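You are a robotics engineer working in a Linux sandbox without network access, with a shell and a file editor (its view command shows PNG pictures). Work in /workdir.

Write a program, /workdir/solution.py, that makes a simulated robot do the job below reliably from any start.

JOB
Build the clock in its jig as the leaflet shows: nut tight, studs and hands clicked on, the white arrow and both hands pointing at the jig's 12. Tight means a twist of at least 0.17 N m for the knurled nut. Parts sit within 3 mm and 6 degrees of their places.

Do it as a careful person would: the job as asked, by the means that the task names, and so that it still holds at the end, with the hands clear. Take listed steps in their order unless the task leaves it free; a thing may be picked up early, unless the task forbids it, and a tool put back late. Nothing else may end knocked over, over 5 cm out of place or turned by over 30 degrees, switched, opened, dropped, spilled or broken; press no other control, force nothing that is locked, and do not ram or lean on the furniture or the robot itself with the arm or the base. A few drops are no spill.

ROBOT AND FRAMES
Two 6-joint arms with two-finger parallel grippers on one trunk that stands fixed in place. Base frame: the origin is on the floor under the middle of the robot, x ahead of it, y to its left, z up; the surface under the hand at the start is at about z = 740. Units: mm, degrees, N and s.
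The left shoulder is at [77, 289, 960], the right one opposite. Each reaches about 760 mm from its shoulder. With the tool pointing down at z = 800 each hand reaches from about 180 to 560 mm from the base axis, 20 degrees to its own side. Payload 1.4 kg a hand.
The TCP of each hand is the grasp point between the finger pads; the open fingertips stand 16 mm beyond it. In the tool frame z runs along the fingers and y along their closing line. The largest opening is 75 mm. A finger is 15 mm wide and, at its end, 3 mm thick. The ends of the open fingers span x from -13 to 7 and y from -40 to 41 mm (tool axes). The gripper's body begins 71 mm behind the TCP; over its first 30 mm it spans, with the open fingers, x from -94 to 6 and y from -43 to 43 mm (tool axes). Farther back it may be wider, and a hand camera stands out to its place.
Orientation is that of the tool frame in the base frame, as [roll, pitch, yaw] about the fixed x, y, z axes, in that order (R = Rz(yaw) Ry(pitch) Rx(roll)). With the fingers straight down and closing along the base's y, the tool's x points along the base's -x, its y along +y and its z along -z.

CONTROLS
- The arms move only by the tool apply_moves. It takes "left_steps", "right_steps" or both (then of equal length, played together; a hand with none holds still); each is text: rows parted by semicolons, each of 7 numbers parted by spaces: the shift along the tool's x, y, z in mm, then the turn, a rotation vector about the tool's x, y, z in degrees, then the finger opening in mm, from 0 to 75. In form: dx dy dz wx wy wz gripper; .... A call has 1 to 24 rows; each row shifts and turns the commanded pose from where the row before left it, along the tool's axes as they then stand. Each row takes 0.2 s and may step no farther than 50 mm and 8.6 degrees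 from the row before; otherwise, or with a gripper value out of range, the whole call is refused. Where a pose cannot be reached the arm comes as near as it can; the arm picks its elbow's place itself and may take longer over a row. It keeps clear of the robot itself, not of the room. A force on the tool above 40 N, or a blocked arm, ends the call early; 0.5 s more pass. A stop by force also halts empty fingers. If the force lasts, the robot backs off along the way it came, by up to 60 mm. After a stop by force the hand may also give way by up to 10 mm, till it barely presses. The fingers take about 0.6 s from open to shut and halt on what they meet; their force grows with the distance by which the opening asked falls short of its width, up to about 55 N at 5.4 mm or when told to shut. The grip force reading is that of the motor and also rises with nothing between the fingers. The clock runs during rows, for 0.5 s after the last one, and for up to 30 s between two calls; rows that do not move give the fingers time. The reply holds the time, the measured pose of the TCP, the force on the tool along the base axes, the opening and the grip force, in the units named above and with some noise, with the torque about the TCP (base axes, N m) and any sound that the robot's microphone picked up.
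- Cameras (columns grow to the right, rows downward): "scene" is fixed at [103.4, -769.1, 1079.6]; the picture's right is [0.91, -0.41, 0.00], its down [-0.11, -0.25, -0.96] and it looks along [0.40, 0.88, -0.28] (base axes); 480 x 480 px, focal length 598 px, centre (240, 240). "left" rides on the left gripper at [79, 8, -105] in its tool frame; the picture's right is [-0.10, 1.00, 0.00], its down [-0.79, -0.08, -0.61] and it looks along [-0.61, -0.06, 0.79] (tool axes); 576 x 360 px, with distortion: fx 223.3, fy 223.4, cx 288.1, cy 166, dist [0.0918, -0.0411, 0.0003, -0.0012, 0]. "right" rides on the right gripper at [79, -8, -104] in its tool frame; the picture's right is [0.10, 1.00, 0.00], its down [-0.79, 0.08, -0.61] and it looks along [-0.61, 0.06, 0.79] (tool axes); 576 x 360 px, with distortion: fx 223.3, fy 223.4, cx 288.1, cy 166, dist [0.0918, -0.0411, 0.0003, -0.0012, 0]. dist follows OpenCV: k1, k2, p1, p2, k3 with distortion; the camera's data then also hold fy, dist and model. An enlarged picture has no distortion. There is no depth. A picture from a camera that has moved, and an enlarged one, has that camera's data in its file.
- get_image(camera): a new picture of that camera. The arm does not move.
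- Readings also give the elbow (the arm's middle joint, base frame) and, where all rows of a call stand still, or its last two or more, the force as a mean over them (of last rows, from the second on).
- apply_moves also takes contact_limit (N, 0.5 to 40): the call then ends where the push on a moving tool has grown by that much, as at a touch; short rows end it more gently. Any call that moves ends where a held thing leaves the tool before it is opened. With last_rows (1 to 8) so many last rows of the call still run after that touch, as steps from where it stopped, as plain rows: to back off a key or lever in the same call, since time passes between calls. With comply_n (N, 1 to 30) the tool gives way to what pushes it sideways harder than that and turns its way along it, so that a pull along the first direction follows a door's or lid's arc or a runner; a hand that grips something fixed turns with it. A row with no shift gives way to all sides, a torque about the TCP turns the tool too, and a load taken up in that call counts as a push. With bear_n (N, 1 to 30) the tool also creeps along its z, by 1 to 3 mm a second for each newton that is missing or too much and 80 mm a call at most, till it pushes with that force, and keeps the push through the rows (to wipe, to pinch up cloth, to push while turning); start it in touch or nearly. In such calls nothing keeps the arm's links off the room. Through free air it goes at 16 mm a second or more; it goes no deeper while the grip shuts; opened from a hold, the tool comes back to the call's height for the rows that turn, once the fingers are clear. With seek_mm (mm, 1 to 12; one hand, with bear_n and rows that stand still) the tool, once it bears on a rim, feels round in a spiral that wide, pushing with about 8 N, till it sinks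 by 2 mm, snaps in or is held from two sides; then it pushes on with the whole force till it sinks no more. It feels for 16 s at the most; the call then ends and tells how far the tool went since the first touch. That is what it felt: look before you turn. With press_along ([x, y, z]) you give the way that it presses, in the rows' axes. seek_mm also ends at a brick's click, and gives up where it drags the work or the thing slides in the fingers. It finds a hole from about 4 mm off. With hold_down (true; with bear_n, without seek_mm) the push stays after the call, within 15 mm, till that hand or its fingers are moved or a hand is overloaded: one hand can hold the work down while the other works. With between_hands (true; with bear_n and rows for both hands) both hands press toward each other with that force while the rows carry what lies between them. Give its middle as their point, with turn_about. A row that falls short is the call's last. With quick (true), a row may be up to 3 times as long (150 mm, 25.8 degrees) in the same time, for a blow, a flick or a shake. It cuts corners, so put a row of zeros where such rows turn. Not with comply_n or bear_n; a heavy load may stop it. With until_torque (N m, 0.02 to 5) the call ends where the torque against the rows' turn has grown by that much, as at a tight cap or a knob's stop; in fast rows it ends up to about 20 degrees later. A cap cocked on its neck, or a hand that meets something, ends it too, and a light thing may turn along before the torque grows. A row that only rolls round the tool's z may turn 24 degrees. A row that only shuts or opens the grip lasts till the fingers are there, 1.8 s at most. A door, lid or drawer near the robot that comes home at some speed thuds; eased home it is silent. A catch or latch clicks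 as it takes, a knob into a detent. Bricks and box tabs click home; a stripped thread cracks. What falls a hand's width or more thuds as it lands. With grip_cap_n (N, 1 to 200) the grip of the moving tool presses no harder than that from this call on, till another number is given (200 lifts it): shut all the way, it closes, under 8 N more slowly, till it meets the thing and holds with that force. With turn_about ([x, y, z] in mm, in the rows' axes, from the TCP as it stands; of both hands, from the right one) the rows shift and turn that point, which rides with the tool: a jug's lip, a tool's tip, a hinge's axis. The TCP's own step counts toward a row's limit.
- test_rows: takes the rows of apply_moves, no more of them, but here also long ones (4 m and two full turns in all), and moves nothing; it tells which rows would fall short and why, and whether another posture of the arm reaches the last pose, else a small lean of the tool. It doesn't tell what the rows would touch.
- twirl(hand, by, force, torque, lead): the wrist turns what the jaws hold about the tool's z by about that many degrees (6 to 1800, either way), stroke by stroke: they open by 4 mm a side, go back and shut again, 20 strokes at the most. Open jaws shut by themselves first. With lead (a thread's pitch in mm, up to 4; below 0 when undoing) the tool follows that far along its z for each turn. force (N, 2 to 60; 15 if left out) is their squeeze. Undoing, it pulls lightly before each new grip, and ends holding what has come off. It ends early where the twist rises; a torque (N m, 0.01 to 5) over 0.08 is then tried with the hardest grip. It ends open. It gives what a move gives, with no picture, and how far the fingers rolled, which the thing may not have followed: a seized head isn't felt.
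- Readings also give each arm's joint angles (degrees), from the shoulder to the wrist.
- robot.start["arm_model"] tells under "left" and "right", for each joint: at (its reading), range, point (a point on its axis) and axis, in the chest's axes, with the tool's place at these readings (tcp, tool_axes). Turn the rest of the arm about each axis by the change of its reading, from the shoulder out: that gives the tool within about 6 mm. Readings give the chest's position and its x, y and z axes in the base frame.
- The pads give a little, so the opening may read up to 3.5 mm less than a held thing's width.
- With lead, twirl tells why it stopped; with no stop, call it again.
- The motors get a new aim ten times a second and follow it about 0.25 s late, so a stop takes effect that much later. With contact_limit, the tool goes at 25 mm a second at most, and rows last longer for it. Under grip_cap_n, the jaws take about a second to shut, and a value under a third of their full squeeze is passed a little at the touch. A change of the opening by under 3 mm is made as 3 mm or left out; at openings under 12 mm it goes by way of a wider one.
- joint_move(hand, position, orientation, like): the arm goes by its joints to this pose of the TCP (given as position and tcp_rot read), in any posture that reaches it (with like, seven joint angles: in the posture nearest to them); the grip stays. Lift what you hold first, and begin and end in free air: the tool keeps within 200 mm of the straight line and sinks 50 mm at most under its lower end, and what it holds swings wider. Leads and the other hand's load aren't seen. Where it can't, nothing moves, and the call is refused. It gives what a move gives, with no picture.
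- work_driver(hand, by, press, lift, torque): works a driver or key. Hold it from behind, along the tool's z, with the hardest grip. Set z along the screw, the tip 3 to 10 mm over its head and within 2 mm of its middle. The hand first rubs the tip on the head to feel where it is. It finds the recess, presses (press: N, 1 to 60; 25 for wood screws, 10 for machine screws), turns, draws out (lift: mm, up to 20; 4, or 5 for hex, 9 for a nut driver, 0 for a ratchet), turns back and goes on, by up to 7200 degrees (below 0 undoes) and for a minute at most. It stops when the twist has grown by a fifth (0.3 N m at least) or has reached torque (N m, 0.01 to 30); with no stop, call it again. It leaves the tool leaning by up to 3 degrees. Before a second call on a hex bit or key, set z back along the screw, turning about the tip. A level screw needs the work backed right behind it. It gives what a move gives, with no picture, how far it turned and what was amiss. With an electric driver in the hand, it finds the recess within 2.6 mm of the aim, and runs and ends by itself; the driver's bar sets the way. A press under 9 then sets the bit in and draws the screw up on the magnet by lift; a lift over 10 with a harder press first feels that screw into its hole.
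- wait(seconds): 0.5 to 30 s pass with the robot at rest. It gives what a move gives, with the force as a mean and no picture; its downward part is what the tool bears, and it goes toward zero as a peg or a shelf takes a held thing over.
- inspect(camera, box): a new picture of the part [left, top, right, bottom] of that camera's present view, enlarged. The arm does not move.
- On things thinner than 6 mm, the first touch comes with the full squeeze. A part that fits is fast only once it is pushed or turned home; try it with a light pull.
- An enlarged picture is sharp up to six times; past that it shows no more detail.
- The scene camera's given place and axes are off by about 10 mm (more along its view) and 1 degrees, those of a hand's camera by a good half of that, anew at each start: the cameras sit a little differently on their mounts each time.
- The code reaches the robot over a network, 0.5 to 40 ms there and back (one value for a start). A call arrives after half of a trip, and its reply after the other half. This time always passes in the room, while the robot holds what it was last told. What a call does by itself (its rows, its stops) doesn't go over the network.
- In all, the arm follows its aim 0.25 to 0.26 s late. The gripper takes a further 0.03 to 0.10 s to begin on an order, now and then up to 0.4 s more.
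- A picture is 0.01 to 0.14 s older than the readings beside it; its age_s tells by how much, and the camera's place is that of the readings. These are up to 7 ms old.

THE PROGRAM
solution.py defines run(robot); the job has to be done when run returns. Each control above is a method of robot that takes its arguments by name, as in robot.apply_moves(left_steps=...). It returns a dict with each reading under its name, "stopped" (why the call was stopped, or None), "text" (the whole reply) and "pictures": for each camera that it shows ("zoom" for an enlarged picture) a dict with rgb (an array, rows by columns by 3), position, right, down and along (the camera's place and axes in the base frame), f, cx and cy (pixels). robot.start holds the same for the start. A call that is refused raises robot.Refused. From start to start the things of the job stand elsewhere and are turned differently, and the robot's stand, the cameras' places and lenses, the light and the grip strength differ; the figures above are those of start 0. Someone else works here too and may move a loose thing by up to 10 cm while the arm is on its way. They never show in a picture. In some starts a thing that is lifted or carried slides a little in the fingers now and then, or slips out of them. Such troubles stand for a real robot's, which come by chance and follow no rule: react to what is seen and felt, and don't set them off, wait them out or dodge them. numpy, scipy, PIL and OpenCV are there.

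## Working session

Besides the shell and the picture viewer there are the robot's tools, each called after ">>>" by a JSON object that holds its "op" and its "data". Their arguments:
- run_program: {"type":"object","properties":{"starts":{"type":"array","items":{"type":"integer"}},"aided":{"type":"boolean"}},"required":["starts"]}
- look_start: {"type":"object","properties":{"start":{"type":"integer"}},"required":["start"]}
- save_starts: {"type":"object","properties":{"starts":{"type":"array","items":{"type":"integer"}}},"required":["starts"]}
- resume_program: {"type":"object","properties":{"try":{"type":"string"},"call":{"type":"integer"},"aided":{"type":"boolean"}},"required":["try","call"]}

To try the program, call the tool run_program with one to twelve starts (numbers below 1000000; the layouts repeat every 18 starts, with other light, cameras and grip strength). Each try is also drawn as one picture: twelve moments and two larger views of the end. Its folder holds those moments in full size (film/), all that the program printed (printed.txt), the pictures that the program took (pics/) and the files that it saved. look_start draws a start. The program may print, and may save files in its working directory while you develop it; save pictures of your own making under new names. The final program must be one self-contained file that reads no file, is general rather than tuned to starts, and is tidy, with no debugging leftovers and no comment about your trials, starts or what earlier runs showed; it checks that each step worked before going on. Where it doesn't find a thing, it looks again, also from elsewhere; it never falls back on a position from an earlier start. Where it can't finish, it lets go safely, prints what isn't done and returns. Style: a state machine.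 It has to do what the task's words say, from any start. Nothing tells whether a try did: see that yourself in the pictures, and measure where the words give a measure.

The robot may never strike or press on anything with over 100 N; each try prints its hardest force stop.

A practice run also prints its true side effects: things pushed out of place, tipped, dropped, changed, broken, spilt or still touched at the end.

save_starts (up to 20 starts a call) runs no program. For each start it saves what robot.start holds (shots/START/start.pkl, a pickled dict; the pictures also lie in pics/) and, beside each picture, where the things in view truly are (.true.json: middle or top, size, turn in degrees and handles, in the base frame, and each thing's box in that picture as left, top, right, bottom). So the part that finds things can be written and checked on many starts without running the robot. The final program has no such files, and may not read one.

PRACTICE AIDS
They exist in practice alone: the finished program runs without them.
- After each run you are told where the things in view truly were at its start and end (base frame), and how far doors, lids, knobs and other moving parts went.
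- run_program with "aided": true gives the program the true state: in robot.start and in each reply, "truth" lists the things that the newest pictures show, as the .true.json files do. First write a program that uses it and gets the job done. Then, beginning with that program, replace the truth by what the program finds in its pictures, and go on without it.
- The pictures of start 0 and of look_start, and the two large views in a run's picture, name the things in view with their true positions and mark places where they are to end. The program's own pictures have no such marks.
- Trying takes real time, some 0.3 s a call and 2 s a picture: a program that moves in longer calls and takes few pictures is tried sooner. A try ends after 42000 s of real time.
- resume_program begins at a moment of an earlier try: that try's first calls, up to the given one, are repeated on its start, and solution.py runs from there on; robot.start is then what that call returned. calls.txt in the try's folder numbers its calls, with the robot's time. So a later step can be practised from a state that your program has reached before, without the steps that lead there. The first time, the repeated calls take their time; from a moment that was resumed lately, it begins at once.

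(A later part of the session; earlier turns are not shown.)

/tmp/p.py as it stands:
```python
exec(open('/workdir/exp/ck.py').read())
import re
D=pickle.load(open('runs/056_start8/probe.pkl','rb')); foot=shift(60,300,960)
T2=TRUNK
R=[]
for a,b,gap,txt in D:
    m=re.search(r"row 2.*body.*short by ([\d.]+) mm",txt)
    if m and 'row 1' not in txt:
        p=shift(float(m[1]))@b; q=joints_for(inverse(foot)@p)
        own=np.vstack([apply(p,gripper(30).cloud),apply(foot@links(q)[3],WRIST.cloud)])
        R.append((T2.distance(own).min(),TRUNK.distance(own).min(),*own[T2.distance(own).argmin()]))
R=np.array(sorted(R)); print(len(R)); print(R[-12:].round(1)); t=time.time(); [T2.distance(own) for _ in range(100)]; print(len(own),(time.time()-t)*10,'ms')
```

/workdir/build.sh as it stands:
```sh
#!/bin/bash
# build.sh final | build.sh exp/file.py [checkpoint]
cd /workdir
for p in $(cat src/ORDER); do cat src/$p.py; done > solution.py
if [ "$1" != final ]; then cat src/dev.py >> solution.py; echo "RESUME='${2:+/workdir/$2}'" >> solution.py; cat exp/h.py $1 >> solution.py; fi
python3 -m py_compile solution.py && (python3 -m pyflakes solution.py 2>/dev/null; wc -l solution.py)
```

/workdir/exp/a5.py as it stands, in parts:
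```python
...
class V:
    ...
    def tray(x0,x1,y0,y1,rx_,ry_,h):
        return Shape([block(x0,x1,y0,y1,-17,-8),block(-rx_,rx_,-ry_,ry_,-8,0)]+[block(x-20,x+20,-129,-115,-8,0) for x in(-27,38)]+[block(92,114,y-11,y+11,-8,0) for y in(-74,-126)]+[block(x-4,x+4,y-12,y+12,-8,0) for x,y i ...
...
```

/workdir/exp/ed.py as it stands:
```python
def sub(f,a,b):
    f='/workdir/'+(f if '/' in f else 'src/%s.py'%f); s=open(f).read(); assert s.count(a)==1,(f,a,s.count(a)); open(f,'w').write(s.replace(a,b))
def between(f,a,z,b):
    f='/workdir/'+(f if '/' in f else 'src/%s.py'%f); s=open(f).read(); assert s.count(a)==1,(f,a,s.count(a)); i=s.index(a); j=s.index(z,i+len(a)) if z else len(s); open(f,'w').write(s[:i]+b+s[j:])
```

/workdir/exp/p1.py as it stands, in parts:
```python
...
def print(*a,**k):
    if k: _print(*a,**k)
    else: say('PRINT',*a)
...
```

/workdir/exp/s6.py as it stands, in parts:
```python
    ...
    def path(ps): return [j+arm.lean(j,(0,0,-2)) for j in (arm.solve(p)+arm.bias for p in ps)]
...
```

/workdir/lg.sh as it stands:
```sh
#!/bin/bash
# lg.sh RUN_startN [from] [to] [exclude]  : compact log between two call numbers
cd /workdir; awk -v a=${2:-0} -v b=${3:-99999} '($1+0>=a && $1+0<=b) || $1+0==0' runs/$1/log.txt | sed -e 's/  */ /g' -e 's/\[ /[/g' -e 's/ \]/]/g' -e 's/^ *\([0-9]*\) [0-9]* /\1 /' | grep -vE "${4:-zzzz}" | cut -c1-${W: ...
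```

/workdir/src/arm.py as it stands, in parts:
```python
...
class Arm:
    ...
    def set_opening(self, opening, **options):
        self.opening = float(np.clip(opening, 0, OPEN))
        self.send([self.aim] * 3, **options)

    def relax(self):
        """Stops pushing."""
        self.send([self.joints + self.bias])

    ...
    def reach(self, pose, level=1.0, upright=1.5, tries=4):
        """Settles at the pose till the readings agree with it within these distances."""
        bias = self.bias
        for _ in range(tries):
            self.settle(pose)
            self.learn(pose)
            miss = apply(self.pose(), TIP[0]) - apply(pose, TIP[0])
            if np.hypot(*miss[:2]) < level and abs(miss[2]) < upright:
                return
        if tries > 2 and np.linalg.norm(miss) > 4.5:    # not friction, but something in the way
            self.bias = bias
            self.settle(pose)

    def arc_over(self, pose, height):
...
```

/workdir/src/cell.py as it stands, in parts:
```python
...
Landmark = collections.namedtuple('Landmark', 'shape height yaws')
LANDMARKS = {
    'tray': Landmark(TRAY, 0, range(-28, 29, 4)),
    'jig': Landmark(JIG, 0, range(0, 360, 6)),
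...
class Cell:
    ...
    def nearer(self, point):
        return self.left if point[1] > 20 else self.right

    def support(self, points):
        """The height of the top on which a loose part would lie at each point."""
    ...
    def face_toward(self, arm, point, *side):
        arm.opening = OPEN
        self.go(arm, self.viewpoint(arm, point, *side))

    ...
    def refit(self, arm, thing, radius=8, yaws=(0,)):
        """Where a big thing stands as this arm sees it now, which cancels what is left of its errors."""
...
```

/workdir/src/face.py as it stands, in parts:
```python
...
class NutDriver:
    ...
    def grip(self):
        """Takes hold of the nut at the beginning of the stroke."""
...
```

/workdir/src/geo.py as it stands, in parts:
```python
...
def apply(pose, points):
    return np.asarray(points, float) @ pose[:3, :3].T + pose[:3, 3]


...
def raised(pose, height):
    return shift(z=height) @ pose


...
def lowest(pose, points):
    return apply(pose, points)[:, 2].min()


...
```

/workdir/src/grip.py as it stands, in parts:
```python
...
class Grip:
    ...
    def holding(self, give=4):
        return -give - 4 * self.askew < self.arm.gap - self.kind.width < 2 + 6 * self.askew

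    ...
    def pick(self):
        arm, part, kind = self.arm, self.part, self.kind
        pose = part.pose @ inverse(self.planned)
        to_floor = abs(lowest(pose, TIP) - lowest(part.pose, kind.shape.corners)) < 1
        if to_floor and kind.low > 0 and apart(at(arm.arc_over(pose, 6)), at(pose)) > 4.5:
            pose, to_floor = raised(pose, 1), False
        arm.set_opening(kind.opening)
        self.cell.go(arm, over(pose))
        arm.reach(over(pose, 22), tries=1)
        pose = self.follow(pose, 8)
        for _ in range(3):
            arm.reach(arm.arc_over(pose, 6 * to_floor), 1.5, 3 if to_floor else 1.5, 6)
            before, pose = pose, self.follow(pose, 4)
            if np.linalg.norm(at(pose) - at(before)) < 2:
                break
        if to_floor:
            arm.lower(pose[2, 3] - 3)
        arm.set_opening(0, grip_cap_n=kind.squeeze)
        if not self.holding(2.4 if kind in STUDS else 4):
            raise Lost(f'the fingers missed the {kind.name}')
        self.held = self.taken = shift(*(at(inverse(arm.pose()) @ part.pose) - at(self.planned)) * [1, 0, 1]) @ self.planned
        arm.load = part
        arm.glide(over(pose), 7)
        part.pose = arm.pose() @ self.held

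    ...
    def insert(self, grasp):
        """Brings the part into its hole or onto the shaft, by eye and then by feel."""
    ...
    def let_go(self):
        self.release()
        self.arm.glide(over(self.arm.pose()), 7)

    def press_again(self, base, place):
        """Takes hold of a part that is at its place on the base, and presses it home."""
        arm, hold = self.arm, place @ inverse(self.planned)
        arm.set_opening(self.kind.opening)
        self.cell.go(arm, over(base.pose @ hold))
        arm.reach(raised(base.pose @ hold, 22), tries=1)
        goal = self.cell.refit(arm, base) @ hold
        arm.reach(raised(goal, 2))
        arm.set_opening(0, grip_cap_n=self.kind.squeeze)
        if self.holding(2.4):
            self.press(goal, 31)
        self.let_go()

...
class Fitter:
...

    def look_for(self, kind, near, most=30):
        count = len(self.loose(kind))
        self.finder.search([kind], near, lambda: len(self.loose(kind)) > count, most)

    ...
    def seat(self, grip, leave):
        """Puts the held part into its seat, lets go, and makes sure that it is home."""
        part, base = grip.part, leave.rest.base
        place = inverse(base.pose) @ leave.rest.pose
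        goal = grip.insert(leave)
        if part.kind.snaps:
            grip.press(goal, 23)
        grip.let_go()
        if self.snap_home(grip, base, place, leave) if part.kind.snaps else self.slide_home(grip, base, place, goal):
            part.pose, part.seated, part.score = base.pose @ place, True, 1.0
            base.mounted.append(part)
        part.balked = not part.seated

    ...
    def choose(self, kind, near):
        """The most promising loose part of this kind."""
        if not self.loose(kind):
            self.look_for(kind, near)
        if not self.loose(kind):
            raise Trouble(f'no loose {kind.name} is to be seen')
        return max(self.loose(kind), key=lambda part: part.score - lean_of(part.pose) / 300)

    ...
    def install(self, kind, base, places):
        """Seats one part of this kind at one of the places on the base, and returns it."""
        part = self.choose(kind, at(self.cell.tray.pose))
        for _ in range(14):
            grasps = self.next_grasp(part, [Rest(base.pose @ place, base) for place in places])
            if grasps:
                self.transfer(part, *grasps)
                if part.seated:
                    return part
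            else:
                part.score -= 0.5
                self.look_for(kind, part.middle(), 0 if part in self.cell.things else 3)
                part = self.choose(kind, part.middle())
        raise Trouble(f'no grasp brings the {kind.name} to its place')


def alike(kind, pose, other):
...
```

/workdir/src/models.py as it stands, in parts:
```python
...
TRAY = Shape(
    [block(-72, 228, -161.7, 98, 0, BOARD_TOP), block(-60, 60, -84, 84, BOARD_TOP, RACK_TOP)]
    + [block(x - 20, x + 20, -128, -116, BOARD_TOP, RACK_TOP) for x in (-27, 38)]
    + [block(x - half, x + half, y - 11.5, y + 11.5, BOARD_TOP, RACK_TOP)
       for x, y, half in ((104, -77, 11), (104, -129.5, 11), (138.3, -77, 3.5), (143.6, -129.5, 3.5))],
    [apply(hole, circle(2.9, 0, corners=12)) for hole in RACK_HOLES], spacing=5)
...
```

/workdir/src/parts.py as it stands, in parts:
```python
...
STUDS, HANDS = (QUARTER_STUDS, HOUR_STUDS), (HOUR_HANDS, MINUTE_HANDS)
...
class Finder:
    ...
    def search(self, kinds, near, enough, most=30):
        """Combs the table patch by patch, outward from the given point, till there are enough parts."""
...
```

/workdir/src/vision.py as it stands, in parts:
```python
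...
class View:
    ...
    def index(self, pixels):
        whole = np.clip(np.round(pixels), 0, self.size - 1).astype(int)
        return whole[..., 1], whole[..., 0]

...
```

```bash
cd /workdir && ./lg.sh 070_start71 500 600 | cut -c1-170 | grep -v "^0 "; echo; ./lg.sh 070_start74 430 523 | cut -c1-170 | grep -v "^0 "
```

```text
501 reach r [-2.5 -0.5 -1.7] F [-0.3 -0.1 -0.4] gap 38.8
502 see look WASHER 0.82/0.91 [387.2 -205.4 755.7] yaw 161.3 lean 0.1
503 reach r [0.1 -0.2 0.8] F [-1.2 -0.5 0.2] gap 38.8
504 see look WASHER 0.84/0.92 [388. -206.1 755.3] yaw 161.3 lean 0.1
505 opening 0 r [387.1 -205.6 770.1] F [-0.81 -0.27 0.09] gap 22.6
509 see look WASHER 0.80/0.73 [370.2 47.1 787.7] yaw -160.7 lean 0.7
509 held vs plan [0. 0.1 0.6] [-0.1 1.5 0.1]
510 reach r [-0.5 -0.5 -3.] F [-0.2 -1.2 0.1] gap 22.6
511 LOWER 3.6 r [0.1 0.8 1.6] F [-0.4 -1.4 3.4] gap 22.6
513 opening 38 r [366.3 43.9 759.7] F [0.17 0. -0.05] gap 37.6
514 plan True washer [366.1 45.5 745.7] y-160 l0 l@[366. 45. 746.] h-40 t10 > l@[551. 196. 788.] h-10 t10 face
514 plan washer [366.1 45.5 745.7] y-160 l0 l@[366. 45. 746.] h-40 t10 > l@[551. 196. 788.] h-10 t10 face
520 recognise washer True 0.84/0.80/1.00 [365.9 43.9 739.7] y-0 l0.0
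520 plan washer [365.9 43.9 739.7] y-0 l0 l@[366. 44. 740.] h-40 t10 > l@[551. 196. 788.] h-10 t10 face
520 LEG washer l0 l@[366. 44. 740.] h-40 t10 > l@[551. 196. 788.] h-10 t10 face
521 opening 38 l [319.6 49.2 871.5] F [-0.11 0.01 0.19] gap 38.0
524 reach l [-1. 1. -1.] F [0.1 -0.4 0.] gap 38.0
525 see look WASHER 0.68/1.00 [365.8 44.2 739.4] yaw -0.3 lean 0.2
526 reach l [-1.4 0.5 -0.8] F [-0.4 0. 0.2] gap 38.0
527 see look WASHER 0.70/1.00 [365.6 43.1 739.4] yaw -0.3 lean 0.3
528 LOWER 4.7 l [365.9 44.1 758.1] F [-1.7 1.3 3.8] gap 38.0
529 opening 0 l [366.4 44.4 758.] F [-1.43 1.38 3.54] gap 22.2
531 >> apply_moves stopped in row 10 (left hand): the held thing left the tool; the commanded pose is now the measured one
532 PRINT Trying again: the left arm was stopped: stopped in row 10 (left hand): the held thing left the tool; the commanded pose is now the measured one.
534 opening 38 l [502.7 117.6 847.2] F [0.06 -0.18 -0.19] gap 38.0
535 plan washer [503.2 116.9 828.9] y19 l0 l@[503. 117. 829.] h-21 t11 > l@[551. 196. 788.] h40 t10 face
538 recognise washer False 0.24/0.09/0.47 [486.5 108.3 788.] y0 l0.0
541 recognise washer False 0.43/0.33/1.00 [505.4 134.3 829.1] y18 l0.0
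545 recognise washer True 0.77/0.67/1.00 [471.9 80.8 739.8] y-0 l0.0
545 plan washer [471.9 80.8 739.8] y-0 l0 l@[472. 81. 740.] h-80 t10 > l@[551. 196. 788.] h40 t10 face
548 recognise washer True 0.69/0.52/0.71 [472.4 80.9 739.6] y-142 l0.1
548 plan washer [472.4 80.9 739.6] y-142 l0 l@[472. 81. 740.] h-82 t10 > l@[551. 196. 788.] h40 t10 face
548 LEG washer l0 l@[472. 81. 740.] h-82 t10 > l@[551. 196. 788.] h40 t10 face
549 opening 38 l [430.2 99.1 853.4] F [-0.29 0.29 -0.09] gap 39.1
552 reach l [-2.5 0.2 -2.9] F [1.9 -0.9 -0.6] gap 39.1
553 see look WASHER 0.79/0.27 [472.4 81. 739.6] yaw -141.6 lean 0.0
554 reach l [0.6 0.5 0.6] F [1.2 -1. -0.4] gap 39.1
555 see look WASHER 0.85/0.18 [472.6 81. 739.6] yaw -141.6 lean 0.1
556 LOWER 4.1 l [472.7 81.2 757.7] F [-2. 1.2 2.9] gap 39.1
557 opening 0 l [473.7 81.5 757.8] F [-2.17 1.28 2.42] gap 22.2
562 reach l [-1.2 0.5 -2.5] F [3.4 0.4 0.3] gap 22.2
563 see look WASHER 0.69/0.75 [550.3 196.6 824.8] yaw -19.3 lean 1.6
563 held vs plan [-0.3 0.1 1.4] [-0. 1.3 0.]
564 see refit FACE 0.91/0.65 [552. 195.3 783.2] yaw 2.5 lean 0.2
566 >> apply_moves stopped in row 5 (left hand): the held thing left the tool; the commanded pose is now the measured one
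567 PRINT Trying again: the left arm was stopped: stopped in row 5 (left hand): the held thing left the tool; the commanded pose is now the measured one.
569 opening 38 l [553. 195.1 839.7] F [1.82 -0.54 0.28] gap 38.0
570 plan washer [553.9 196.4 822.] y-20 l0 l@[554. 196. 822.] h-60 t16 > l@[552. 195. 788.] h-60 t15 face
573 recognise washer True 0.65/0.49/1.00 [554.5 194.6 787.] y-0 l0.0
573 plan washer [554.5 194.6 787.] y-0 l0 l@[555. 195. 787.] h-60 t10 > l@[552. 195. 788.] h-60 t10 face
573 LEG washer l0 l@[555. 195. 787.] h-60 t10 > l@[552. 195. 788.] h-60 t10 face
574 opening 38 l [531.4 197.5 901.9] F [0.47 -0.05 -0.12] gap 39.0
577 reach l [-2.2 0.5 -3.6] F [-1.3 -0.6 -0.9] gap 39.0
578 see look WASHER 0.84/0.61 [553.9 195.8 787.3] yaw -0.3 lean 0.1
580 reach l [-0.5 0.9 -1.4] F [0.1 0.2 -0.7] gap 39.0
581 see look WASHER 0.84/0.58 [553.6 195. 787.8] yaw -0.3 lean 0.1
582 LOWER 4.0 l [554.4 197.1 805.8] F [-1.1 0.1 2.6] gap 39.0
583 opening 0 l [553.1 196.2 805.6] F [-3.41 0.82 2.34] gap 22.2
587 reach l [-2.8 -0.4 -7.4] F [-1.8 -0.1 -0.8] gap 22.2
588 see look WASHER 0.73/0.74 [549.6 194.2 819.6] yaw 0.3 lean 2.0
588 held vs plan [-0.5 0.1 2.3] [0.1 1.1 -0.]
589 see refit FACE 0.91/0.67 [552.5 196.9 783.4] yaw 2.5 lean 0.1
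591 reach l [0.9 0.2 1.] F [1.6 -0.7 0.6] gap 22.2
592 LOWER 1.5 l [-0.5 -1.1 24.5] F [1.7 0.2 0.9] gap 22.2
593 settle work_in [0 0 0] l [1.5 -1.4 1.7] F [2. -0.7 0.4] gap 22.2
594 settle work_in [0 0 0] l [0.1 -1.9 0.9] F [-2.7 0.7 -0.7] gap 22.2
595 settle work_in [0 0 0] l [1.2 -1.1 3.1] F [-2. 0.6 -0.4] gap 22.2
595 WORKED washer 1.0 l [1.2 -1.1 6.2] F [-2. 0.6 -0.4] gap 22.2
597 opening 38 l [552.4 197.2 814.4] F [2.29 -0.29 0.05] gap 38.4
599 see refit FACE 0.89/0.60 [552.6 196.4 783.8] yaw 2.6 lean 0.1
600 see misfit WASHER 0.68/0.91 [552.7 196.4 788.7] yaw 0.3 lean 0.1
600 MISFIT washer [0.11 0.04 -1.09 -0. -0.01 -0.25]
600 == checkpoint STATE NUT real 1112 cpu 95
600 == checkpoint install nut real 1112 cpu 95
600 plan nut [630.3 -95.2 748.9] y-0 l0 r@[630. -95. 749.] h20 t35 > r@[380. 120. 740.] h50 t35 > l@[380. 120. 740.] h-30 t10 > l@[553. 196. 796.] h-70 t10 face

430 see refit JIG 0.67/0.32 [614.6 181.8 738.4] yaw -0.7 lean 0.2
430 INJIG [-0.9 0.4 2.9 -0.1 -0.2 0.5]
430 == checkpoint STATE WASHER real 819 cpu 56
430 == checkpoint install washer real 819 cpu 56
430 plan washer [434.4 -230. 756.8] y0 l0 r@[434. -230. 757.] h10 t10 > r@[440. 30. 740.] h40 t10 > l@[440. 30. 740.] h-30 t25 > l@[614. 182. 788.] h-11 t25 face
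435 recognise washer True 0.77/0.72/1.00 [434.6 -228.8 756.4] y0 l0.1
435 plan washer [434.6 -228.8 756.4] y0 l0 r@[435. -229. 756.] h10 t10 > r@[440. 30. 740.] h40 t10 > l@[440. 30. 740.] h-30 t25 > l@[614. 182. 788.] h-11 t25 face
435 LEG washer l0 r@[435. -229. 756.] h10 t10 > r@[440. 30. 740.] h40 t10 
436 opening 38 r [422.9 -222.9 852.1] F [-0.22 -0.15 0.03] gap 39.0
439 reach r [-1.5 -0.3 -2.1] F [-3.1 -0.6 0.] gap 39.0
440 see look WASHER 0.80/1.00 [435.6 -229.5 755.6] yaw 0.2 lean 0.1
441 reach r [0.2 -0.2 1.4] F [-1. -0.9 -0.5] gap 39.0
442 see look WASHER 0.83/0.91 [436.4 -228.7 755.3] yaw 0.2 lean 0.1
443 opening 0 r [435.6 -229.5 770.4] F [-0.37 0.07 -0.12] gap 22.8
447 see look WASHER 0.80/0.72 [444.5 29.9 784.] yaw 29.9 lean 0.7
447 held vs plan [-0.4 0.1 1.8] [-0.1 1.4 0.]
449 reach r [0.4 0.1 1.8] F [1.6 1.3 -0.8] gap 22.8
450 LOWER 3.1 r [0.5 0.1 1.1] F [-4.3 -4. 2.3] gap 22.8
452 opening 38 r [439.5 30.9 759.4] F [-0.13 0.08 0.85] gap 37.8
453 plan washer [441.7 30.9 744.4] y30 l0 l@[442. 31. 744.] h-30 t25 > l@[614. 182. 788.] h-11 t25 face
459 recognise washer True 0.71/0.54/1.00 [438.7 29.6 744.1] y30 l0.5
459 plan washer [438.7 29.6 744.1] y30 l0 l@[439. 30. 744.] h-40 t25 > l@[614. 182. 788.] h-11 t25 face
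459 LEG washer l0 l@[439. 30. 744.] h-40 t25 > l@[614. 182. 788.] h-11 t25 face
460 opening 38 l [399.8 54.7 866.3] F [0.26 -0.21 -0.09] gap 37.7
463 reach l [-0.6 1.3 -1.8] F [-1.6 0.2 0.] gap 37.7
464 see look WASHER 0.74/1.00 [439.3 29.8 742.6] yaw 30.3 lean 0.6
465 reach l [-1.5 -0.3 -0.3] F [0.7 -0.3 -0.4] gap 37.7
466 see look WASHER 0.82/1.00 [440.3 29.1 741.7] yaw 30.3 lean 0.6
467 LOWER 2.8 l [435.8 31.9 758.9] F [-1.6 1.5 2.2] gap 37.7
468 opening 0 l [436.7 30.4 760.4] F [-1.25 0.81 2.9] gap 0.0
468 PRINT Trying again: the fingers missed the washer.
470 opening 38 l [436.1 30.4 760.5] F [-0.52 0.14 -0.3] gap 38.0
471 plan washer [440.3 29.1 741.7] y30 l0 l@[440. 29. 742.] h10 t25 > l@[614. 182. 788.] h-11 t25 face
474 recognise washer True 0.74/0.63/1.00 [448.7 23.9 741.] y30 l0.1
474 plan washer [448.7 23.9 741.] y30 l0 l@[449. 24. 741.] h10 t25 > l@[614. 182. 788.] h-11 t25 face
474 LEG washer l0 l@[449. 24. 741.] h10 t25 > l@[614. 182. 788.] h-11 t25 face
475 opening 38 l [401.6 49.5 864.7] F [0.23 -0.12 0.02] gap 39.0
478 reach l [-0.6 1.3 -1.6] F [-2.4 1.6 -0.4] gap 39.0
479 see look WASHER 0.88/1.00 [449.9 25. 740.1] yaw 30.4 lean 0.1
480 reach l [-1.1 0.3 0.5] F [0.6 -0.3 0.7] gap 39.0
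481 see look WASHER 0.89/1.00 [450.8 24.2 739.7] yaw 30.4 lean 0.1
482 LOWER 4.7 l [446.8 25. 758.9] F [-0.8 -0.8 4.4] gap 38.9
483 opening 0 l [446.2 23.6 758.7] F [-1.43 0.68 3.03] gap 21.9
487 reach l [-0.3 -1.1 -1.5] F [-0.9 0.6 0.1] gap 21.9
488 see look WASHER 0.90/0.81 [614.9 180.8 825.4] yaw 9.2 lean 0.9
488 held vs plan [-0.4 -0.1 2.8] [0. 0.7 -0.1]
489 see refit FACE 0.87/0.54 [614.3 182.9 782.8] yaw -0.1 lean 0.1
490 >> apply_moves stopped in row 5 (left hand): the held thing left the tool; the commanded pose is now the measured one
491 PRINT Trying again: the left arm was stopped: stopped in row 5 (left hand): the held thing left the tool; the commanded pose is now the measured one.
493 opening 38 l [610.9 186. 842.3] F [-0.38 -0.34 -0.21] gap 38.0
494 plan washer [615.6 184.7 822.4] y9 l0 l@[616. 185. 822.] h109 t-25 > l@[614. 183. 788.] h-131 t-25 face
497 recognise washer True 0.68/0.46/1.00 [614.4 181.9 786.5] y-0 l0.0
497 plan washer [614.4 181.9 786.5] y-0 l0 l@[614. 182. 786.] h-130 t-25 > l@[614. 183. 788.] h-131 t-25 face
497 LEG washer l0 l@[614. 182. 786.] h-130 t-25 > l@[614. 183. 788.] h-131 t-25 face
498 opening 38 l [573.9 189.7 892.1] F [-1.06 0.5 -0.52] gap 39.0
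502 reach l [-0.2 -1. -0.9] F [-5.1 3.3 -0.3] gap 39.0
503 see look WASHER 0.88/0.73 [614. 183.3 786.] yaw -0.2 lean 0.0
505 reach l [0. 0.2 0.4] F [-0.8 0.4 -0.6] gap 39.0
506 see look WASHER 0.90/0.73 [613.9 184.3 785.7] yaw -0.2 lean 0.0
507 LOWER 7.8 l [612.5 179.2 806.7] F [-1.6 0.4 3.3] gap 39.0
508 opening 0 l [612.1 180.3 806.3] F [-2.97 0.92 2.92] gap 22.1
512 reach l [-0.2 0.5 -1.5] F [3.3 -1. 0.3] gap 22.1
513 see look WASHER 0.86/0.76 [613.2 182.7 823.] yaw -0.6 lean 1.7
513 held vs plan [-2.6 -0. 3.9] [-0. -1.4 -0.]
514 see refit FACE 0.93/0.56 [614.1 182.7 784.1] yaw -0.3 lean 0.1
515 reach l [-0.5 -0.4 -1.1] F [-0.9 0.6 0.4] gap 22.1
516 LOWER 3.2 l [-0.2 -1.1 26.2] F [0.3 -0.7 0.7] gap 22.1
517 settle work_in [0 0 0] l [-0.4 0.8 -0.9] F [3.2 -1.2 0.7] gap 22.0
518 settle work_in [0 0 0] l [0.3 1.2 -0.3] F [-3.2 2.7 -0.5] gap 22.0
519 settle work_in [0 0 0] l [-0.8 -0.2 -1.2] F [-3.5 1.4 -0.1] gap 22.0
519 WORKED washer 1.0 l [-0.8 -0.2 -0.3] F [-3.5 1.4 -0.1] gap 22.0
521 opening 38 l [610.6 179.4 810.9] F [-0.06 0.16 -0.16] gap 38.0
523 see refit FACE 0.94/0.61 [614.3 183.8 784.3] yaw -0.1 lean 0.1
```

```bash
cd /workdir && cat > exp/z3.py <<'EOF'
import re,glob,collections
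n=collections.Counter()
for f in sorted(glob.glob('/workdir/runs/0[4-7]*/log.txt')):
    L=open(f).read().split('\n'); leg=''
    for i,l in enumerate(L):
        if ' LEG ' in l: leg=l[l.index('LEG')+4:]; n[' '.join(leg.split(' l')[0].split()[:2])]+=1
        if '>> apply_moves' in l and 'left the tool' in l:
            print(f[14:25],l.split()[0],'row',re.search(r'row (\d+)',l)[1],'|',re.sub(r'\s+',' ',leg)[:52],'|',re.sub(r'\s+',' ',L[i-1])[:44])
print(n)
EOF
python3 exp/z3.py
```

```text
051_start1/ 508 row 14 | nut l0 l@[490. -61. 749.] h-31 t25 > l@[455. 238. 79 |  507 799 opening 0 l [456.8 237.2 811.7] F [
051_start6/ 730 row 4 | nut l0 l@[ 518. -129. 749.] h-39 t35 > l@[534. 144.  |  729 1112 opening 0 l [535.9 144.2 807.7] F 
051_start6/ 993 row 8 | nut l0 l@[ 518. -129. 749.] h-39 t35 > l@[534. 144.  |  992 1290 opening 0 l [534. 141.4 813.3] F [
051_start8/ 603 row 8 | nut l0 l@[512. -47. 749.] h-40 t25 > l@[432. 254. 79 |  602 847 opening 0 l [433.1 256.5 812.1] F [
053_start1/ 540 row 9 |  |  539 808 opening 0 l [457.2 240.3 812.1] F [
053_start1/ 549 row 9 |  |  548 823 opening 0 l [457.2 239.2 812.2] F [
055_start1/ 765 row 9 | quarter stud l0 l@[302. -46. 757.] h-50 t10 > l@[452 |  763 1084 opening 0 l [301.6 -46.3 777.8] F 
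055_start2/ 428 row 3 | washer l0 l@[439. 31. 744.] h-32 t25 > l@[614. 184.  |  427 577 LOWER 2.1 l [433.2 31.5 758.5] F [-
055_start3/ 468 row 10 | washer l0 r@[ 339. -305. 757.] h20 t35 > r@[510. 123 |  467 627 see refit FACE 0.90/0.64 [510.1 123
055_start3/ 1594 row 8 | hour stud l0 l@[ 313. -116. 757.] h-51 t20 > l@[548. | 1593 2588 held vs plan [-2.4 -0.1 -1. ] [-0.
055_start5/ 925 row 3 | quarter stud l180 l@[359. -29. 750.] h-41 t45 > l@[4 |  922 1435 opening 0 l [356. -26.5 756.9] F [
055_start7/ 915 row 1 | nut l0 l@[382. 137. 740.] h-20 t15 > l@[550. 193. 79 |  914 1448 TURN 1 True 0.26
055_start8/ 356 row 5 | gasket l0 l@[ 361. -144. 757.] h-40 t20 > l@[431. 25 |  354 347 opening 0 l [348.2 567.4 801.1] F [
057_start10 483 row 3 | washer l0 l@[ 382. -211. 756.] h-42 t35 > l@[565. 19 |  482 594 see look WASHER 0.87/0.91 [ 382.3 -
057_start10 2217 row 4 | hour stud l0 l@[ 362. -153. 757.] h-49 t30 > l@[616. | 2216 3545 SEEN [-0.5 2.3 3.5] 
057_start12 457 row 18 | washer l0 l@[ 333. -216. 756.] h-48 t30 > l@[518. 17 |  455 569 opening 0 l [ 339.2 -213.6 771.9] F
057_start12 1566 row 5 | hour stud l0 l@[360. -72. 757.] h-50 t10 > l@[463. 2 | 1564 2078 opening 0 l [360.2 -71. 777.6] F [
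057_start15 495 row 4 | washer l20 l@[282. -83. 755.] h-92 t10 > l@[451. 293 |  494 548 opening 0 l [282.4 -83. 772.5] F [-
057_start15 566 row 5 | nut l0 l@[468. -15. 749.] h-26 t15 > l@[451. 293. 79 |  565 687 opening 0 l [468.1 -16.3 771.1] F [
057_start15 748 row 4 | quarter stud l0 l@[362. 42. 757.] h-30 t10 > l@[366. |  746 1054 opening 0 l [361.8 41.4 776.5] F [
057_start16 379 row 3 | movement l1 r@[ 496. -127. 745.] h50 t25 > r@[478. 7 |  377 295 opening 0 r [ 495.6 -124.4 784.8] F
062_start9/ 238 row 4 | movement l10 l@[674. -15. 742.] h-17 t51 > l@[417. 3 |  236 203 opening 0 l [672.2 -7.2 781.8] F [-
063_start1/ 717 row 10 | quarter stud l0 l@[256. -93. 757.] h-70 t10 > l@[460 |  715 1182 opening 0 l [256.8 -92.3 776.6] F 
063_start2/ 907 row 13 | hour stud l0 r@[ 504. -172. 757.] h19 t10 > r@[416.  |  905 1504 opening 0 r [ 503.7 -171.9 777.6] 
064_start39 315 row 15 | movement l1 l@[332. 140. 738.] h-80 t9 > l@[511. 124 |  313 284 opening 0 l [331.4 140.3 778.5] F [
064_start39 774 row 5 | quarter stud l0 r@[ 366. -206. 757.] h21 t25 > r@[49 |  772 1204 opening 0 r [ 363.6 -205.4 776.9] 
064_start52 932 row 11 | quarter stud l90 r@[333. 241. 748.] h62 t45 > r@[ 32 |  930 1310 opening 0 r [326.4 227. 758.5] F [
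065_start41 519 row 15 | washer l0 r@[ 427. -210. 757.] h20 t10 > r@[410. 45. |  517 607 opening 0 r [ 426.6 -208.5 770.6] F
065_start41 1349 row 8 | hour stud l90 r@[ 369. -114. 746.] h-1 t10 > r@[410. | 1348 2261 held vs plan [7.4 3.5 4.3] [-0.3 -
065_start45 448 row 5 | washer l0 l@[380. 92. 745.] h-31 t10 > l@[525. 234.  |  447 637 opening 0 l [379.1 92.2 758.2] F [-
065_start46 570 row 4 | washer l0 l@[393. 50. 747.] h-20 t15 > l@[565. 192.  |  569 713 opening 0 l [391.9 48.8 759. ] F [-
065_start48 503 row 5 | washer l0 l@[364. 62. 743.] h-40 t10 > l@[518. 171.  |  502 654 opening 0 l [363.7 61.7 759.1] F [-
065_start49 1407 row 12 | hour hand l0 l@[452. 17. 740.] h10 t10 > l@[422. 182 | 1405 2297 PRINT Trying again: the hour hand 
065_start52 437 row 5 | movement l3 l@[469. 70. 769.] h-29 t12 > l@[479. 72. |  435 358 opening 0 l [468.3 74.8 809. ] F [0
065_start52 1046 row 6 | hour stud l90 r@[ 269. -167. 746.] h146 t10 > r@[ 48 | 1044 1505 held vs plan [-0.3 -0. 2.4] [ 0. -
068_start54 390 row 21 | gasket l0 l@[351. 45. 740.] h-40 t10 > l@[498. 140.  |  389 485 settle work_in [0 0 0] l [ 2.4 -0.9
070_start71 531 row 10 | washer l0 l@[366. 44. 740.] h-40 t10 > l@[551. 196.  |  529 620 opening 0 l [366.4 44.4 758. ] F [-
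070_start71 566 row 5 | washer l0 l@[472. 81. 740.] h-82 t10 > l@[551. 196.  |  564 676 see refit FACE 0.91/0.65 [552. 195.
070_start74 490 row 5 | washer l0 l@[449. 24. 741.] h10 t25 > l@[614. 182. 7 |  489 652 see refit FACE 0.87/0.54 [614.3 182
070_start74 772 row 1 | nut l0 l@[426. 105. 740.] h-30 t30 > l@[614. 184. 79 |  771 1269 TURN 1 True 0.28
070_start74 931 row 7 | quarter stud l90 r@[ 378. -186. 747.] h4 t45 > r@[ 4 |  930 1534 TOUCH [0.1 0. 0.8]
070_start74 1548 row 2 | hour stud l91 r@[ 542. -133. 760.] h31 t11 > r@[425. | 1547 2623 LOWER 8.9 r [ 538.8 -139.3 774. ] 
Counter({'hour stud': 935, 'quarter stud': 322, 'movement': 135, 'gasket': 129, 'washer': 126, 'nut': 98, 'minute hand': 91, 'hour hand': 84})
```

```bash
cd /workdir && cat > /tmp/e3.py <<'EOF'
import sys; sys.path.insert(0,'exp')
from ed import *
sub('src/grip.py', """    def press_again(self, base, place):
""", """    def put_down(self):
        \"\"\"Lets go; a part that was lifted has then come down on what lies below it.\"\"\"
        part, lifted = self.part, self.arm.load
        self.let_go()
        fall = lowest(part.pose, part.shape.corners) - self.cell.support([part.middle()])[0]
        if lifted and fall > 0:
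            part.pose = raised(part.pose, -fall)

    def press_again(self, base, place):
""")
sub('src/grip.py', """                raise
        grip.let_go()
""", """                raise
        grip.put_down()
""")
sub('src/grip.py', """        arm.set_opening(0, grip_cap_n=kind.squeeze)
        if not self.holding(2.4 if kind in STUDS else 4):
""", """        arm.shut(kind.squeeze)
        if not self.holding(2.4 if kind in STUDS else 4):
""")
sub('src/grip.py', """        arm.set_opening(0, grip_cap_n=self.kind.squeeze)
        if self.holding(2.4):
""", """        arm.shut(self.kind.squeeze)
        if self.holding(2.4):
""")
sub('src/arm.py', """    def relax(self):
""", """    def shut(self, squeeze):
        \"\"\"Closes the fingers slowly till they touch, and only then squeezes.\"\"\"
        for force in (7, squeeze):
            self.set_opening(0, grip_cap_n=force)

    def relax(self):
""")
sub('src/arm.py', """            if np.hypot(*miss[:2]) < level and abs(miss[2]) < upright:
                return
        if tries > 2 and np.linalg.norm(miss) > 4.5:    # not friction, but something in the way
""", """            if np.hypot(*miss[:2]) < level and abs(miss[2]) < upright:
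                return
            if blocked := np.linalg.norm(self.force) > 9:
                break
        if blocked or (tries > 2 and np.linalg.norm(miss) > 4.5):   # not friction, but something in the way
""")
sub('src/cell.py', "Landmark(TRAY, 0, range(-28, 29, 4))", "Landmark(TRAY, 0, range(-44, 45, 4))")
sub('src/grip.py', """                part.score -= 0.5
                self.look_for(kind, part.middle(), 0 if part in self.cell.things else 3)
                part = self.choose(kind, part.middle())
""", """                part.score -= 0.5
                if part not in self.cell.things:
                    self.check_tray()
                    self.look_for(kind, part.middle(), 3)
                part = self.choose(kind, part.middle())
""")
sub('src/grip.py', """    def look_for(self, kind, near, most=30):
""", """    def check_tray(self):
        cell, middle = self.cell, apply(self.cell.tray.pose, TRAY.middle)
        cell.face_toward(cell.nearer(middle), middle, 330)
        cell.refit(cell.nearer(middle), cell.tray, 15)

    def look_for(self, kind, near, most=30):
""")
EOF
python3 /tmp/e3.py; ./lg.sh 070_start70 1085 1175 | cut -c1-150 | grep -vE "^0 |refit|see look" | head -70; echo; ./lg.sh 070_start77 1640 1690 | cut -c1-170 | grep -v "^0 "
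```

```text
1085 reach r [-1.7 -0.2 -0.9] F [-0.8 -1.4 0.6] gap 25.9
1088 reach r [-0.5 -0.5 -1.6] F [-0.1 -0.8 0.1] gap 25.9
1090 LOWER 3.8 r [471.6 -113. 766.1] F [-1.5 -1.3 1.6] gap 25.9
1091 opening 0 r [472.7 -114.1 766.4] F [-0.59 -0.46 2.33] gap 10.6
1095 reach r [-0.1 -0.4 -0.] F [-5.7 -0.6 0.4] gap 10.6
1096 held vs plan [3. 0.1 -1.5] [0.1 -0.8 0.1]
1099 reach r [0.3 -0.3 -3.] F [0.2 0. -1.1] gap 10.6
1100 LOWER 5.6 r [-1. 0.6 4.1] F [-3.5 -0.9 2.] gap 10.6
1101 held vs plan [3. 0.2 -0.7] [0.2 0.3 0.1]
1102 SEEN [-0.6 0.5 3.8] 
1103 TOUCH [-0.1 0. -1.3]
1104 reach r [-0. -0.8 1.2] F [-0.3 0.2 -0.3] gap 10.6
1105 held vs plan [3.2 0.1 -1.8] [0.1 -0.5 0.1]
1108 reach r [-1.2 0. -1.1] F [-1.5 0.5 0.9] gap 10.6
1109 LOWER 6.9 r [-1.5 1. 5.3] F [1.4 -0.9 1.7] gap 10.6
1110 held vs plan [3.1 -0. -1.8] [0.2 -0.5 0.2]
1111 SEEN [-0.2 -0.8 5.6] 
1112 stir r [-1.1 -0.4 -2.6] F [-2. -0.8 2.6] gap 10.6
1113 held vs plan [3.1 0. -1.7] [0.3 -0.4 0.3]
1114 SEEN [-0.1 -0.5 3.6] 
1114 FELT hour stud False
1116 reach r [0.4 0.2 0.4] F [-1.2 0. -0.3] gap 10.6
1117 held vs plan [2.9 -0.1 -1.2] [0.1 -0.3 0.]
1119 reach r [-0.5 -0.5 0.2] F [-1.4 0.1 0.3] gap 10.6
1120 LOWER 5.0 r [-1.1 -0.2 3.4] F [2.8 0.7 0.8] gap 10.6
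1121 held vs plan [3. 0. -1.7] [0.1 -0.7 0.1]
1122 SEEN [0.2 -0.5 3.7] 
1123 stir r [-0.8 0.2 -0.9] F [-1.5 -0.3 2.] gap 10.6
1124 held vs plan [3.1 0. -1.9] [0.2 -0.7 0.1]
1125 SEEN [-0.3 -0.3 3.8] 
1125 FELT hour stud False
1127 reach r [-0.1 -0.3 0.1] F [5. 1. -0.5] gap 10.6
1128 held vs plan [3.2 0.1 -1.7] [0.1 -0.4 0.]
1131 reach r [0.9 1.1 1.5] F [-3.6 -0.5 0.] gap 10.6
1132 LOWER 6.1 r [-0.9 1.3 4.6] F [-5.3 -2.5 3.9] gap 10.6
1133 held vs plan [3.7 0.1 -1.6] [0.2 2.8 0.1]
1134 SEEN [-1.8 0.7 5.8] 
1135 stir r [-0.4 -0.2 -1.7] F [3. 0.2 2.3] gap 10.6
1136 held vs plan [3.6 0.2 -2.4] [0.3 1.3 0.2]
1137 SEEN [-0.1 0.2 4.4] 
1137 FELT hour stud False
1138 PRINT Trying again: the hour stud does not find its place on the face.
1142 held vs plan [3. 0. -1.6] [-0.1 -0.7 -0.]
1143 reach r [-0.9 -1.5 -1.5] F [0. -0.1 0.7] gap 10.6
1144 LOWER 2.8 r [-0.1 -1. 0.8] F [0.6 -0.2 2.4] gap 10.6
1146 opening 26 r [473. -116.6 766.7] F [0.31 0.28 -0.05] gap 25.4
1147 plan hour stud [486.3 -123.9 755.9] y150 l90 l@[486. -124. 756.] h-29 t50 > l@[372. -118. 757.] h-160 t-30 tray > l@[372. -118. 757.] h-50 t20 tr
1153 recognise hour stud True 0.65/0.54/1.00 [485.3 -124.4 755.8] y-79 l90.3
1153 plan hour stud [485.3 -124.4 755.8] y148 l90 l@[485. -124. 756.] h-31 t50 > l@[372. -118. 757.] h-160 t-30 tray > l@[372. -118. 757.] h-50 t20 tr
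1153 LEG hour stud l90 l@[485. -124. 756.] h-31 t50 > l@[372. -118. 757.] h-160 t-30 tray
1154 opening 26 l [429.7 -79.9 870.1] F [-0.86 0.92 -0.26] gap 25.6
1157 reach l [-1.9 2.5 -4.] F [0.2 -0.2 0.5] gap 25.6
1159 reach l [0.8 -0.4 1.8] F [1.1 -1.7 0.6] gap 25.6
1161 LOWER 3.1 l [470.9 -116.1 765.4] F [-1.7 1.5 1.6] gap 25.6
1162 opening 0 l [470.6 -116.7 765.] F [-1.34 1.72 1.7] gap 10.4
1167 reach l [1. 0.9 0.2] F [-1.1 4. 0.2] gap 10.4
1168 held vs plan [1.8 0. -1.3] [0.2 -1.6 0.1]
1171 reach l [-0.8 1.4 -4.] F [-0.9 2.4 0.4] gap 10.4
1172 LOWER 7.7 l [-0.2 -0.1 6.1] F [-1. 2.4 2.9] gap 10.4
1173 held vs plan [1.7 -0. 0.1] [0.3 0.3 0.1]
1174 SEEN [1.5 0.2 5.5] 
1175 TOUCH [0. -0. 0.4]

1640 see refit ? 0.79/0.62 [594.5 192. 781.9] yaw 0.1 lean 0.2
1640 SEEN [0.3 -0.1 7.7] y0.1
1641 stir l [-0.2 -0.5 -7.3] F [0.1 -0.4 1.5] gap 14.0
1642 see look HOUR_HAND 0.73/0.75 [596.8 192.3 801.5] yaw -0.0 lean 1.8
1642 held vs plan [-0.9 0. 1.] [0.1 -2.5 0.8]
1643 see refit ? 0.80/0.63 [594.9 192.3 781.9] yaw 0.2 lean 0.2
1643 SEEN [1.2 0.1 0.6] y0.1
1643 FELT hour hand True
1644 >> apply_moves heard: snap
1644 settle press [0 0 -7] l [-0.5 -0.8 -3.] F [0.6 -0.6 5.9] gap 14.0
1647 opening 29 l [592.2 193.3 820.2] F [1.96 -0.36 -0.18] gap 29.0
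1648 == checkpoint STATE MINUTE_HAND real 3665 cpu 132
1648 == checkpoint install minute hand real 3665 cpu 132
1648 plan minute hand [557.7 -219. 757.3] y-0 l0 r@[558. -219. 757.] h-0 t10 > r@[397. 44. 740.] h30 t10 > l@[397. 44. 740.] h30 t25 > l@[595. 192. 810.] h-0 t25 face
1653 recognise minute hand True 0.81/0.77/1.00 [555.1 -214.8 757.3] y-1 l0.1
1653 plan minute hand [555.1 -214.8 757.3] y-1 l0 r@[555. -215. 757.] h-1 t10 > r@[397. 44. 740.] h30 t10 > l@[397. 44. 740.] h30 t25 > l@[595. 192. 810.] h-0 t25 face
1653 LEG minute hand l0 r@[555. -215. 757.] h-1 t10 > r@[397. 44. 740.] h30 t10 
1654 opening 29 r [538. -226.5 850.6] F [-0.53 -0.15 -0.07] gap 28.8
1657 reach r [-1.8 0.2 0.3] F [-2.3 -0.3 -0.5] gap 28.8
1658 see look MINUTE_HAND 0.79/1.00 [554.6 -214.9 757.5] yaw -1.0 lean 0.2
1664 reach r [-0.2 -0.7 2.6] F [0.1 0.6 0.1] gap 28.8
1665 see look MINUTE_HAND 0.75/1.00 [554.4 -214.5 757.3] yaw -1.0 lean 0.2
1666 opening 0 r [555.9 -215.3 782.] F [-1.24 -0.24 0.04] gap 0.0
1666 PRINT Trying again: the fingers missed the minute hand.
1668 opening 29 r [556.3 -215.3 782.7] F [-2.89 -0.56 -0.26] gap 29.0
1669 plan minute hand [554.4 -214.5 757.3] y-1 l0 r@[554. -215. 757.] h89 t15 > r@[409. 88. 740.] h30 t15 > l@[409. 88. 740.] h-60 t25 > l@[595. 192. 810.] h-0 t25 face
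1672 recognise minute hand True 0.85/0.84/1.00 [554.3 -214.8 757.4] y-1 l0.1
1672 plan minute hand [554.3 -214.8 757.4] y-1 l0 r@[554. -215. 757.] h89 t15 > r@[409. 88. 740.] h30 t15 > l@[409. 88. 740.] h-60 t25 > l@[595. 192. 810.] h-0 t25 face
1672 LEG minute hand l0 r@[554. -215. 757.] h89 t15 > r@[409. 88. 740.] h30 t15 
1673 opening 29 r [531.6 -213.9 841.6] F [-0.83 -0.39 -0.42] gap 29.0
1676 reach r [1. -0. 3.1] F [-1.6 0.2 -0.2] gap 29.0
1677 see look MINUTE_HAND 0.83/1.00 [556.3 -216.9 756.7] yaw -1.1 lean 0.1
1678 reach r [-1.4 -0.2 0.4] F [-0.9 -1.1 0.5] gap 29.0
1679 see look MINUTE_HAND 0.76/0.97 [556.7 -216. 756.7] yaw -0.9 lean 0.2
1680 opening 0 r [554.3 -218.4 778.4] F [-0.41 -0.17 0.13] gap 13.2
1684 see look MINUTE_HAND 0.82/0.83 [411. 90.5 784.7] yaw -59.7 lean 0.6
1684 held vs plan [-2.1 -0. 0.3] [0. 0.8 0.]
1685 reach r [0.3 -0.5 0.1] F [1.2 0.6 -1.] gap 13.2
1686 LOWER 1.3 r [-1. -1.1 -0.7] F [-1.1 -1.8 1.4] gap 13.2
1688 opening 29 r [404.7 86. 761.8] F [0.73 1.05 -0.08] gap 29.2
1689 plan minute hand [407.9 87.7 740.6] y-60 l0 l@[408. 88. 741.] h-60 t25 > l@[595. 192. 810.] h-0 t25 face
```

```bash
cd /workdir && echo TIGHTEN > exp/STOP && ./build.sh exp/p1.py runs/070_start74/ck_430.pkl
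```

```text
2487 solution.py
```

>>> {"op": "resume_program", "data": {"try": "070_start74", "call": 430}}

```text
start 74: the program ran to its end; ended at 797 s after 139 calls; force stops 0; side effects: none; picture: runs/071_start74/film.png
truly, at the start (base frame, mm): clock jig middle [618.0, 190.0, 764.0], turned -90.0 degrees; clock movement middle [643.0, -68.0, 777.0], turned 95.0 degrees; rubber gasket middle [501.0, -222.0, 759.0], turned -89.0 degrees; poured clock face middle [565.0, 448.0, 782.0], turned -63.0 degrees; brass washer middle [436.0, -224.0, 758.0], turned -89.0 degrees; knurled nut middle [618.0, -127.0, 754.0], turned -92.0 degrees; quarter stud middle [384.0, 54.0, 748.0], turned 173.0 degrees; hour stud middle [460.0, -79.0, 759.0], turned -89.0 degrees; hour stud middle [541.0, -120.0, 755.0], turned -26.0 degrees; quarter stud middle [376.0, -180.0, 748.0], turned 94.0 degrees; hour stud middle [577.0, 53.0, 746.0], turned 90.0 degrees; hour stud middle [378.0, -85.0, 746.0], turned 168.0 degrees; quarter stud middle [461.0, -123.0, 759.0], turned -89.0 degrees; hour stud middle [506.0, -166.0, 759.0], turned -89.0 degrees; hour stud middle [532.0, 40.0, 746.0], turned 98.0 degrees; quarter stud middle [504.0, -78.0, 759.0], turned -89.0 degrees
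truly, at the end (base frame, mm): clock jig middle [618.0, 190.0, 764.0], turned -90.0 degrees; clock movement middle [616.0, 191.0, 790.0], turned -90.0 degrees; rubber gasket middle [608.0, 191.0, 780.0], turned -42.0 degrees; poured clock face middle [608.0, 190.0, 785.0], turned -90.0 degrees; brass washer middle [608.0, 191.0, 789.0], turned -41.0 degrees; knurled nut middle [608.0, 191.0, 801.0], turned -118.0 degrees; quarter stud middle [384.0, 54.0, 748.0], turned 173.0 degrees; hour stud middle [460.0, -79.0, 759.0], turned -89.0 degrees; hour stud middle [542.0, -118.0, 755.0], turned 57.0 degrees; quarter stud middle [376.0, -180.0, 748.0], turned 94.0 degrees; hour stud middle [577.0, 53.0, 746.0], turned 90.0 degrees; hour stud middle [378.0, -85.0, 746.0], turned 168.0 degrees; quarter stud middle [461.0, -123.0, 759.0], turned -89.0 degrees; hour stud middle [506.0, -166.0, 759.0], turned -89.0 degrees; hour stud middle [532.0, 40.0, 746.0], turned 98.0 degrees; quarter stud middle [504.0, -78.0, 759.0], turned -89.0 degrees
```

```bash
cd /workdir && grep -B1 -E "opening 0|PRINT|LEG" runs/071_start74/log.txt | grep -v "^--" | cut -c1-150; grep "recognise" runs/071_start74/log.txt | cut -c1-120
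```

```text
 435   553 plan washer [ 434.4 -228.6  756.6] y-0 l0 r@[ 434. -229.  757.] h10 t10  > r@[440.  30. 740.] h40 t10  > l@[440.  30. 740.] h-30 t25  > l@[
 435   553 LEG washer l0 r@[ 434. -229.  757.] h10 t10  > r@[440.  30. 740.] h40 t10 
 442   565    see look WASHER 0.83/0.92 [ 436.2 -228.3  755.4] yaw -0.1 lean 0.1
 443   568    opening 0 r [ 436.  -228.9  770.1] F [ 0.16 -0.15  0.15] gap 23.2
 444   569    opening 0 r [ 436.  -228.9  770.1] F [-0.2   0.15  0.07] gap 22.8
 460   602 plan washer [440.3  29.  739.7] y30 l0 l@[440.  29. 740.] h-30 t25  > l@[614. 182. 788.] h-11 t25 face
 460   602 LEG washer l0 l@[440.  29. 740.] h-30 t25  > l@[614. 182. 788.] h-11 t25 face
 468   618    LOWER 5.1 l [440.3  29.3 758.5] F [-1.7  2.   4.4] gap 37.7
 469   620    opening 0 l [440.4  29.  758.5] F [-1.71  1.42  3.62] gap 22.4
 470   621    opening 0 l [440.3  28.9 758.5] F [-1.65  1.31  4.34] gap 22.2
 495   664 plan nut [ 618.6 -134.3  749. ] y-0 l0 r@[ 619. -134.  749.] h20 t25  > r@[425. 105. 740.] h50 t25  > l@[425. 105. 740.] h-30 t30  > l@[613
 495   664 LEG nut l0 r@[ 619. -134.  749.] h20 t25  > r@[425. 105. 740.] h50 t25 
 505   686    see look NUT 0.81/1.00 [ 619.4 -133.9  749.2] yaw -0.3 lean 0.2
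 506   688    opening 0 r [ 616.8 -135.7  767.8] F [3.41 1.1  1.06] gap 21.0
 507   690    opening 0 r [ 614.9 -136.5  767.4] F [-2.15 -0.35  0.18] gap 20.4
 524   726 plan nut [424.2 103.9 740. ] y-0 l0 l@[424. 104. 740.] h-30 t30  > l@[613. 182. 796.] h-11 t30 face
 524   726 LEG nut l0 l@[424. 104. 740.] h-30 t30  > l@[613. 182. 796.] h-11 t30 face
 531   740    see look NUT 0.74/1.00 [424.6 103.3 740.5] yaw -0.4 lean 0.1
 532   742    opening 0 l [421.4 106.3 759.5] F [ 0.07 -0.02 -0.11] gap 20.6
 533   744    opening 0 l [421.4 106.4 759.5] F [ 0.1   0.15 -0.18] gap 20.1
 534   745    >> apply_moves stopped in row 6 (left hand): the held thing left the tool; the commanded pose is now the measured one
 535   746 PRINT Trying again: the left arm was stopped: stopped in row 6 (left hand): the held thing left the tool; the commanded pose is now the mea
 544   758 plan nut [420.4 106.1 739.7] y-198 l0 l@[420. 106. 740.] h12 t30  > l@[613. 182. 796.] h-41 t30 face
 544   758 LEG nut l0 l@[420. 106. 740.] h12 t30  > l@[613. 182. 796.] h-41 t30 face
 551   770    see look NUT 0.78/1.00 [421.3 106.6 740.3] yaw 162.4 lean 0.1
 552   772    opening 0 l [417.3 106.1 760.3] F [-0.29  0.02  0.14] gap 21.0
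 553   773    opening 0 l [417.5 106.7 760.3] F [-0.72  0.65 -0.1 ] gap 20.4
 435   553    recognise washer True 0.79/0.73/1.00 [ 434.4 -228.6  756.6] y-0 l0.0
 460   602    recognise washer True 0.74/0.64/1.00 [440.3  29.  739.7] y30 l0.1
 495   664    recognise nut True 0.76/0.60/1.00 [ 618.6 -134.3  749. ] y-0 l0.1
 524   726    recognise nut True 0.62/0.51/1.00 [424.2 103.9 740. ] y-0 l0.0
 541   754    recognise nut False 0.59/0.46/1.00 [420.4 107.1 740.2] y-2 l0.0
 544   758    recognise nut True 0.74/0.58/1.00 [420.4 106.1 739.7] y162 l0.0
```

```bash
cd /workdir && echo NONE > exp/STOP; ./build.sh exp/p1.py; rm -rf old/src_072; cp -r src old/src_072
```

```text
2487 solution.py
```

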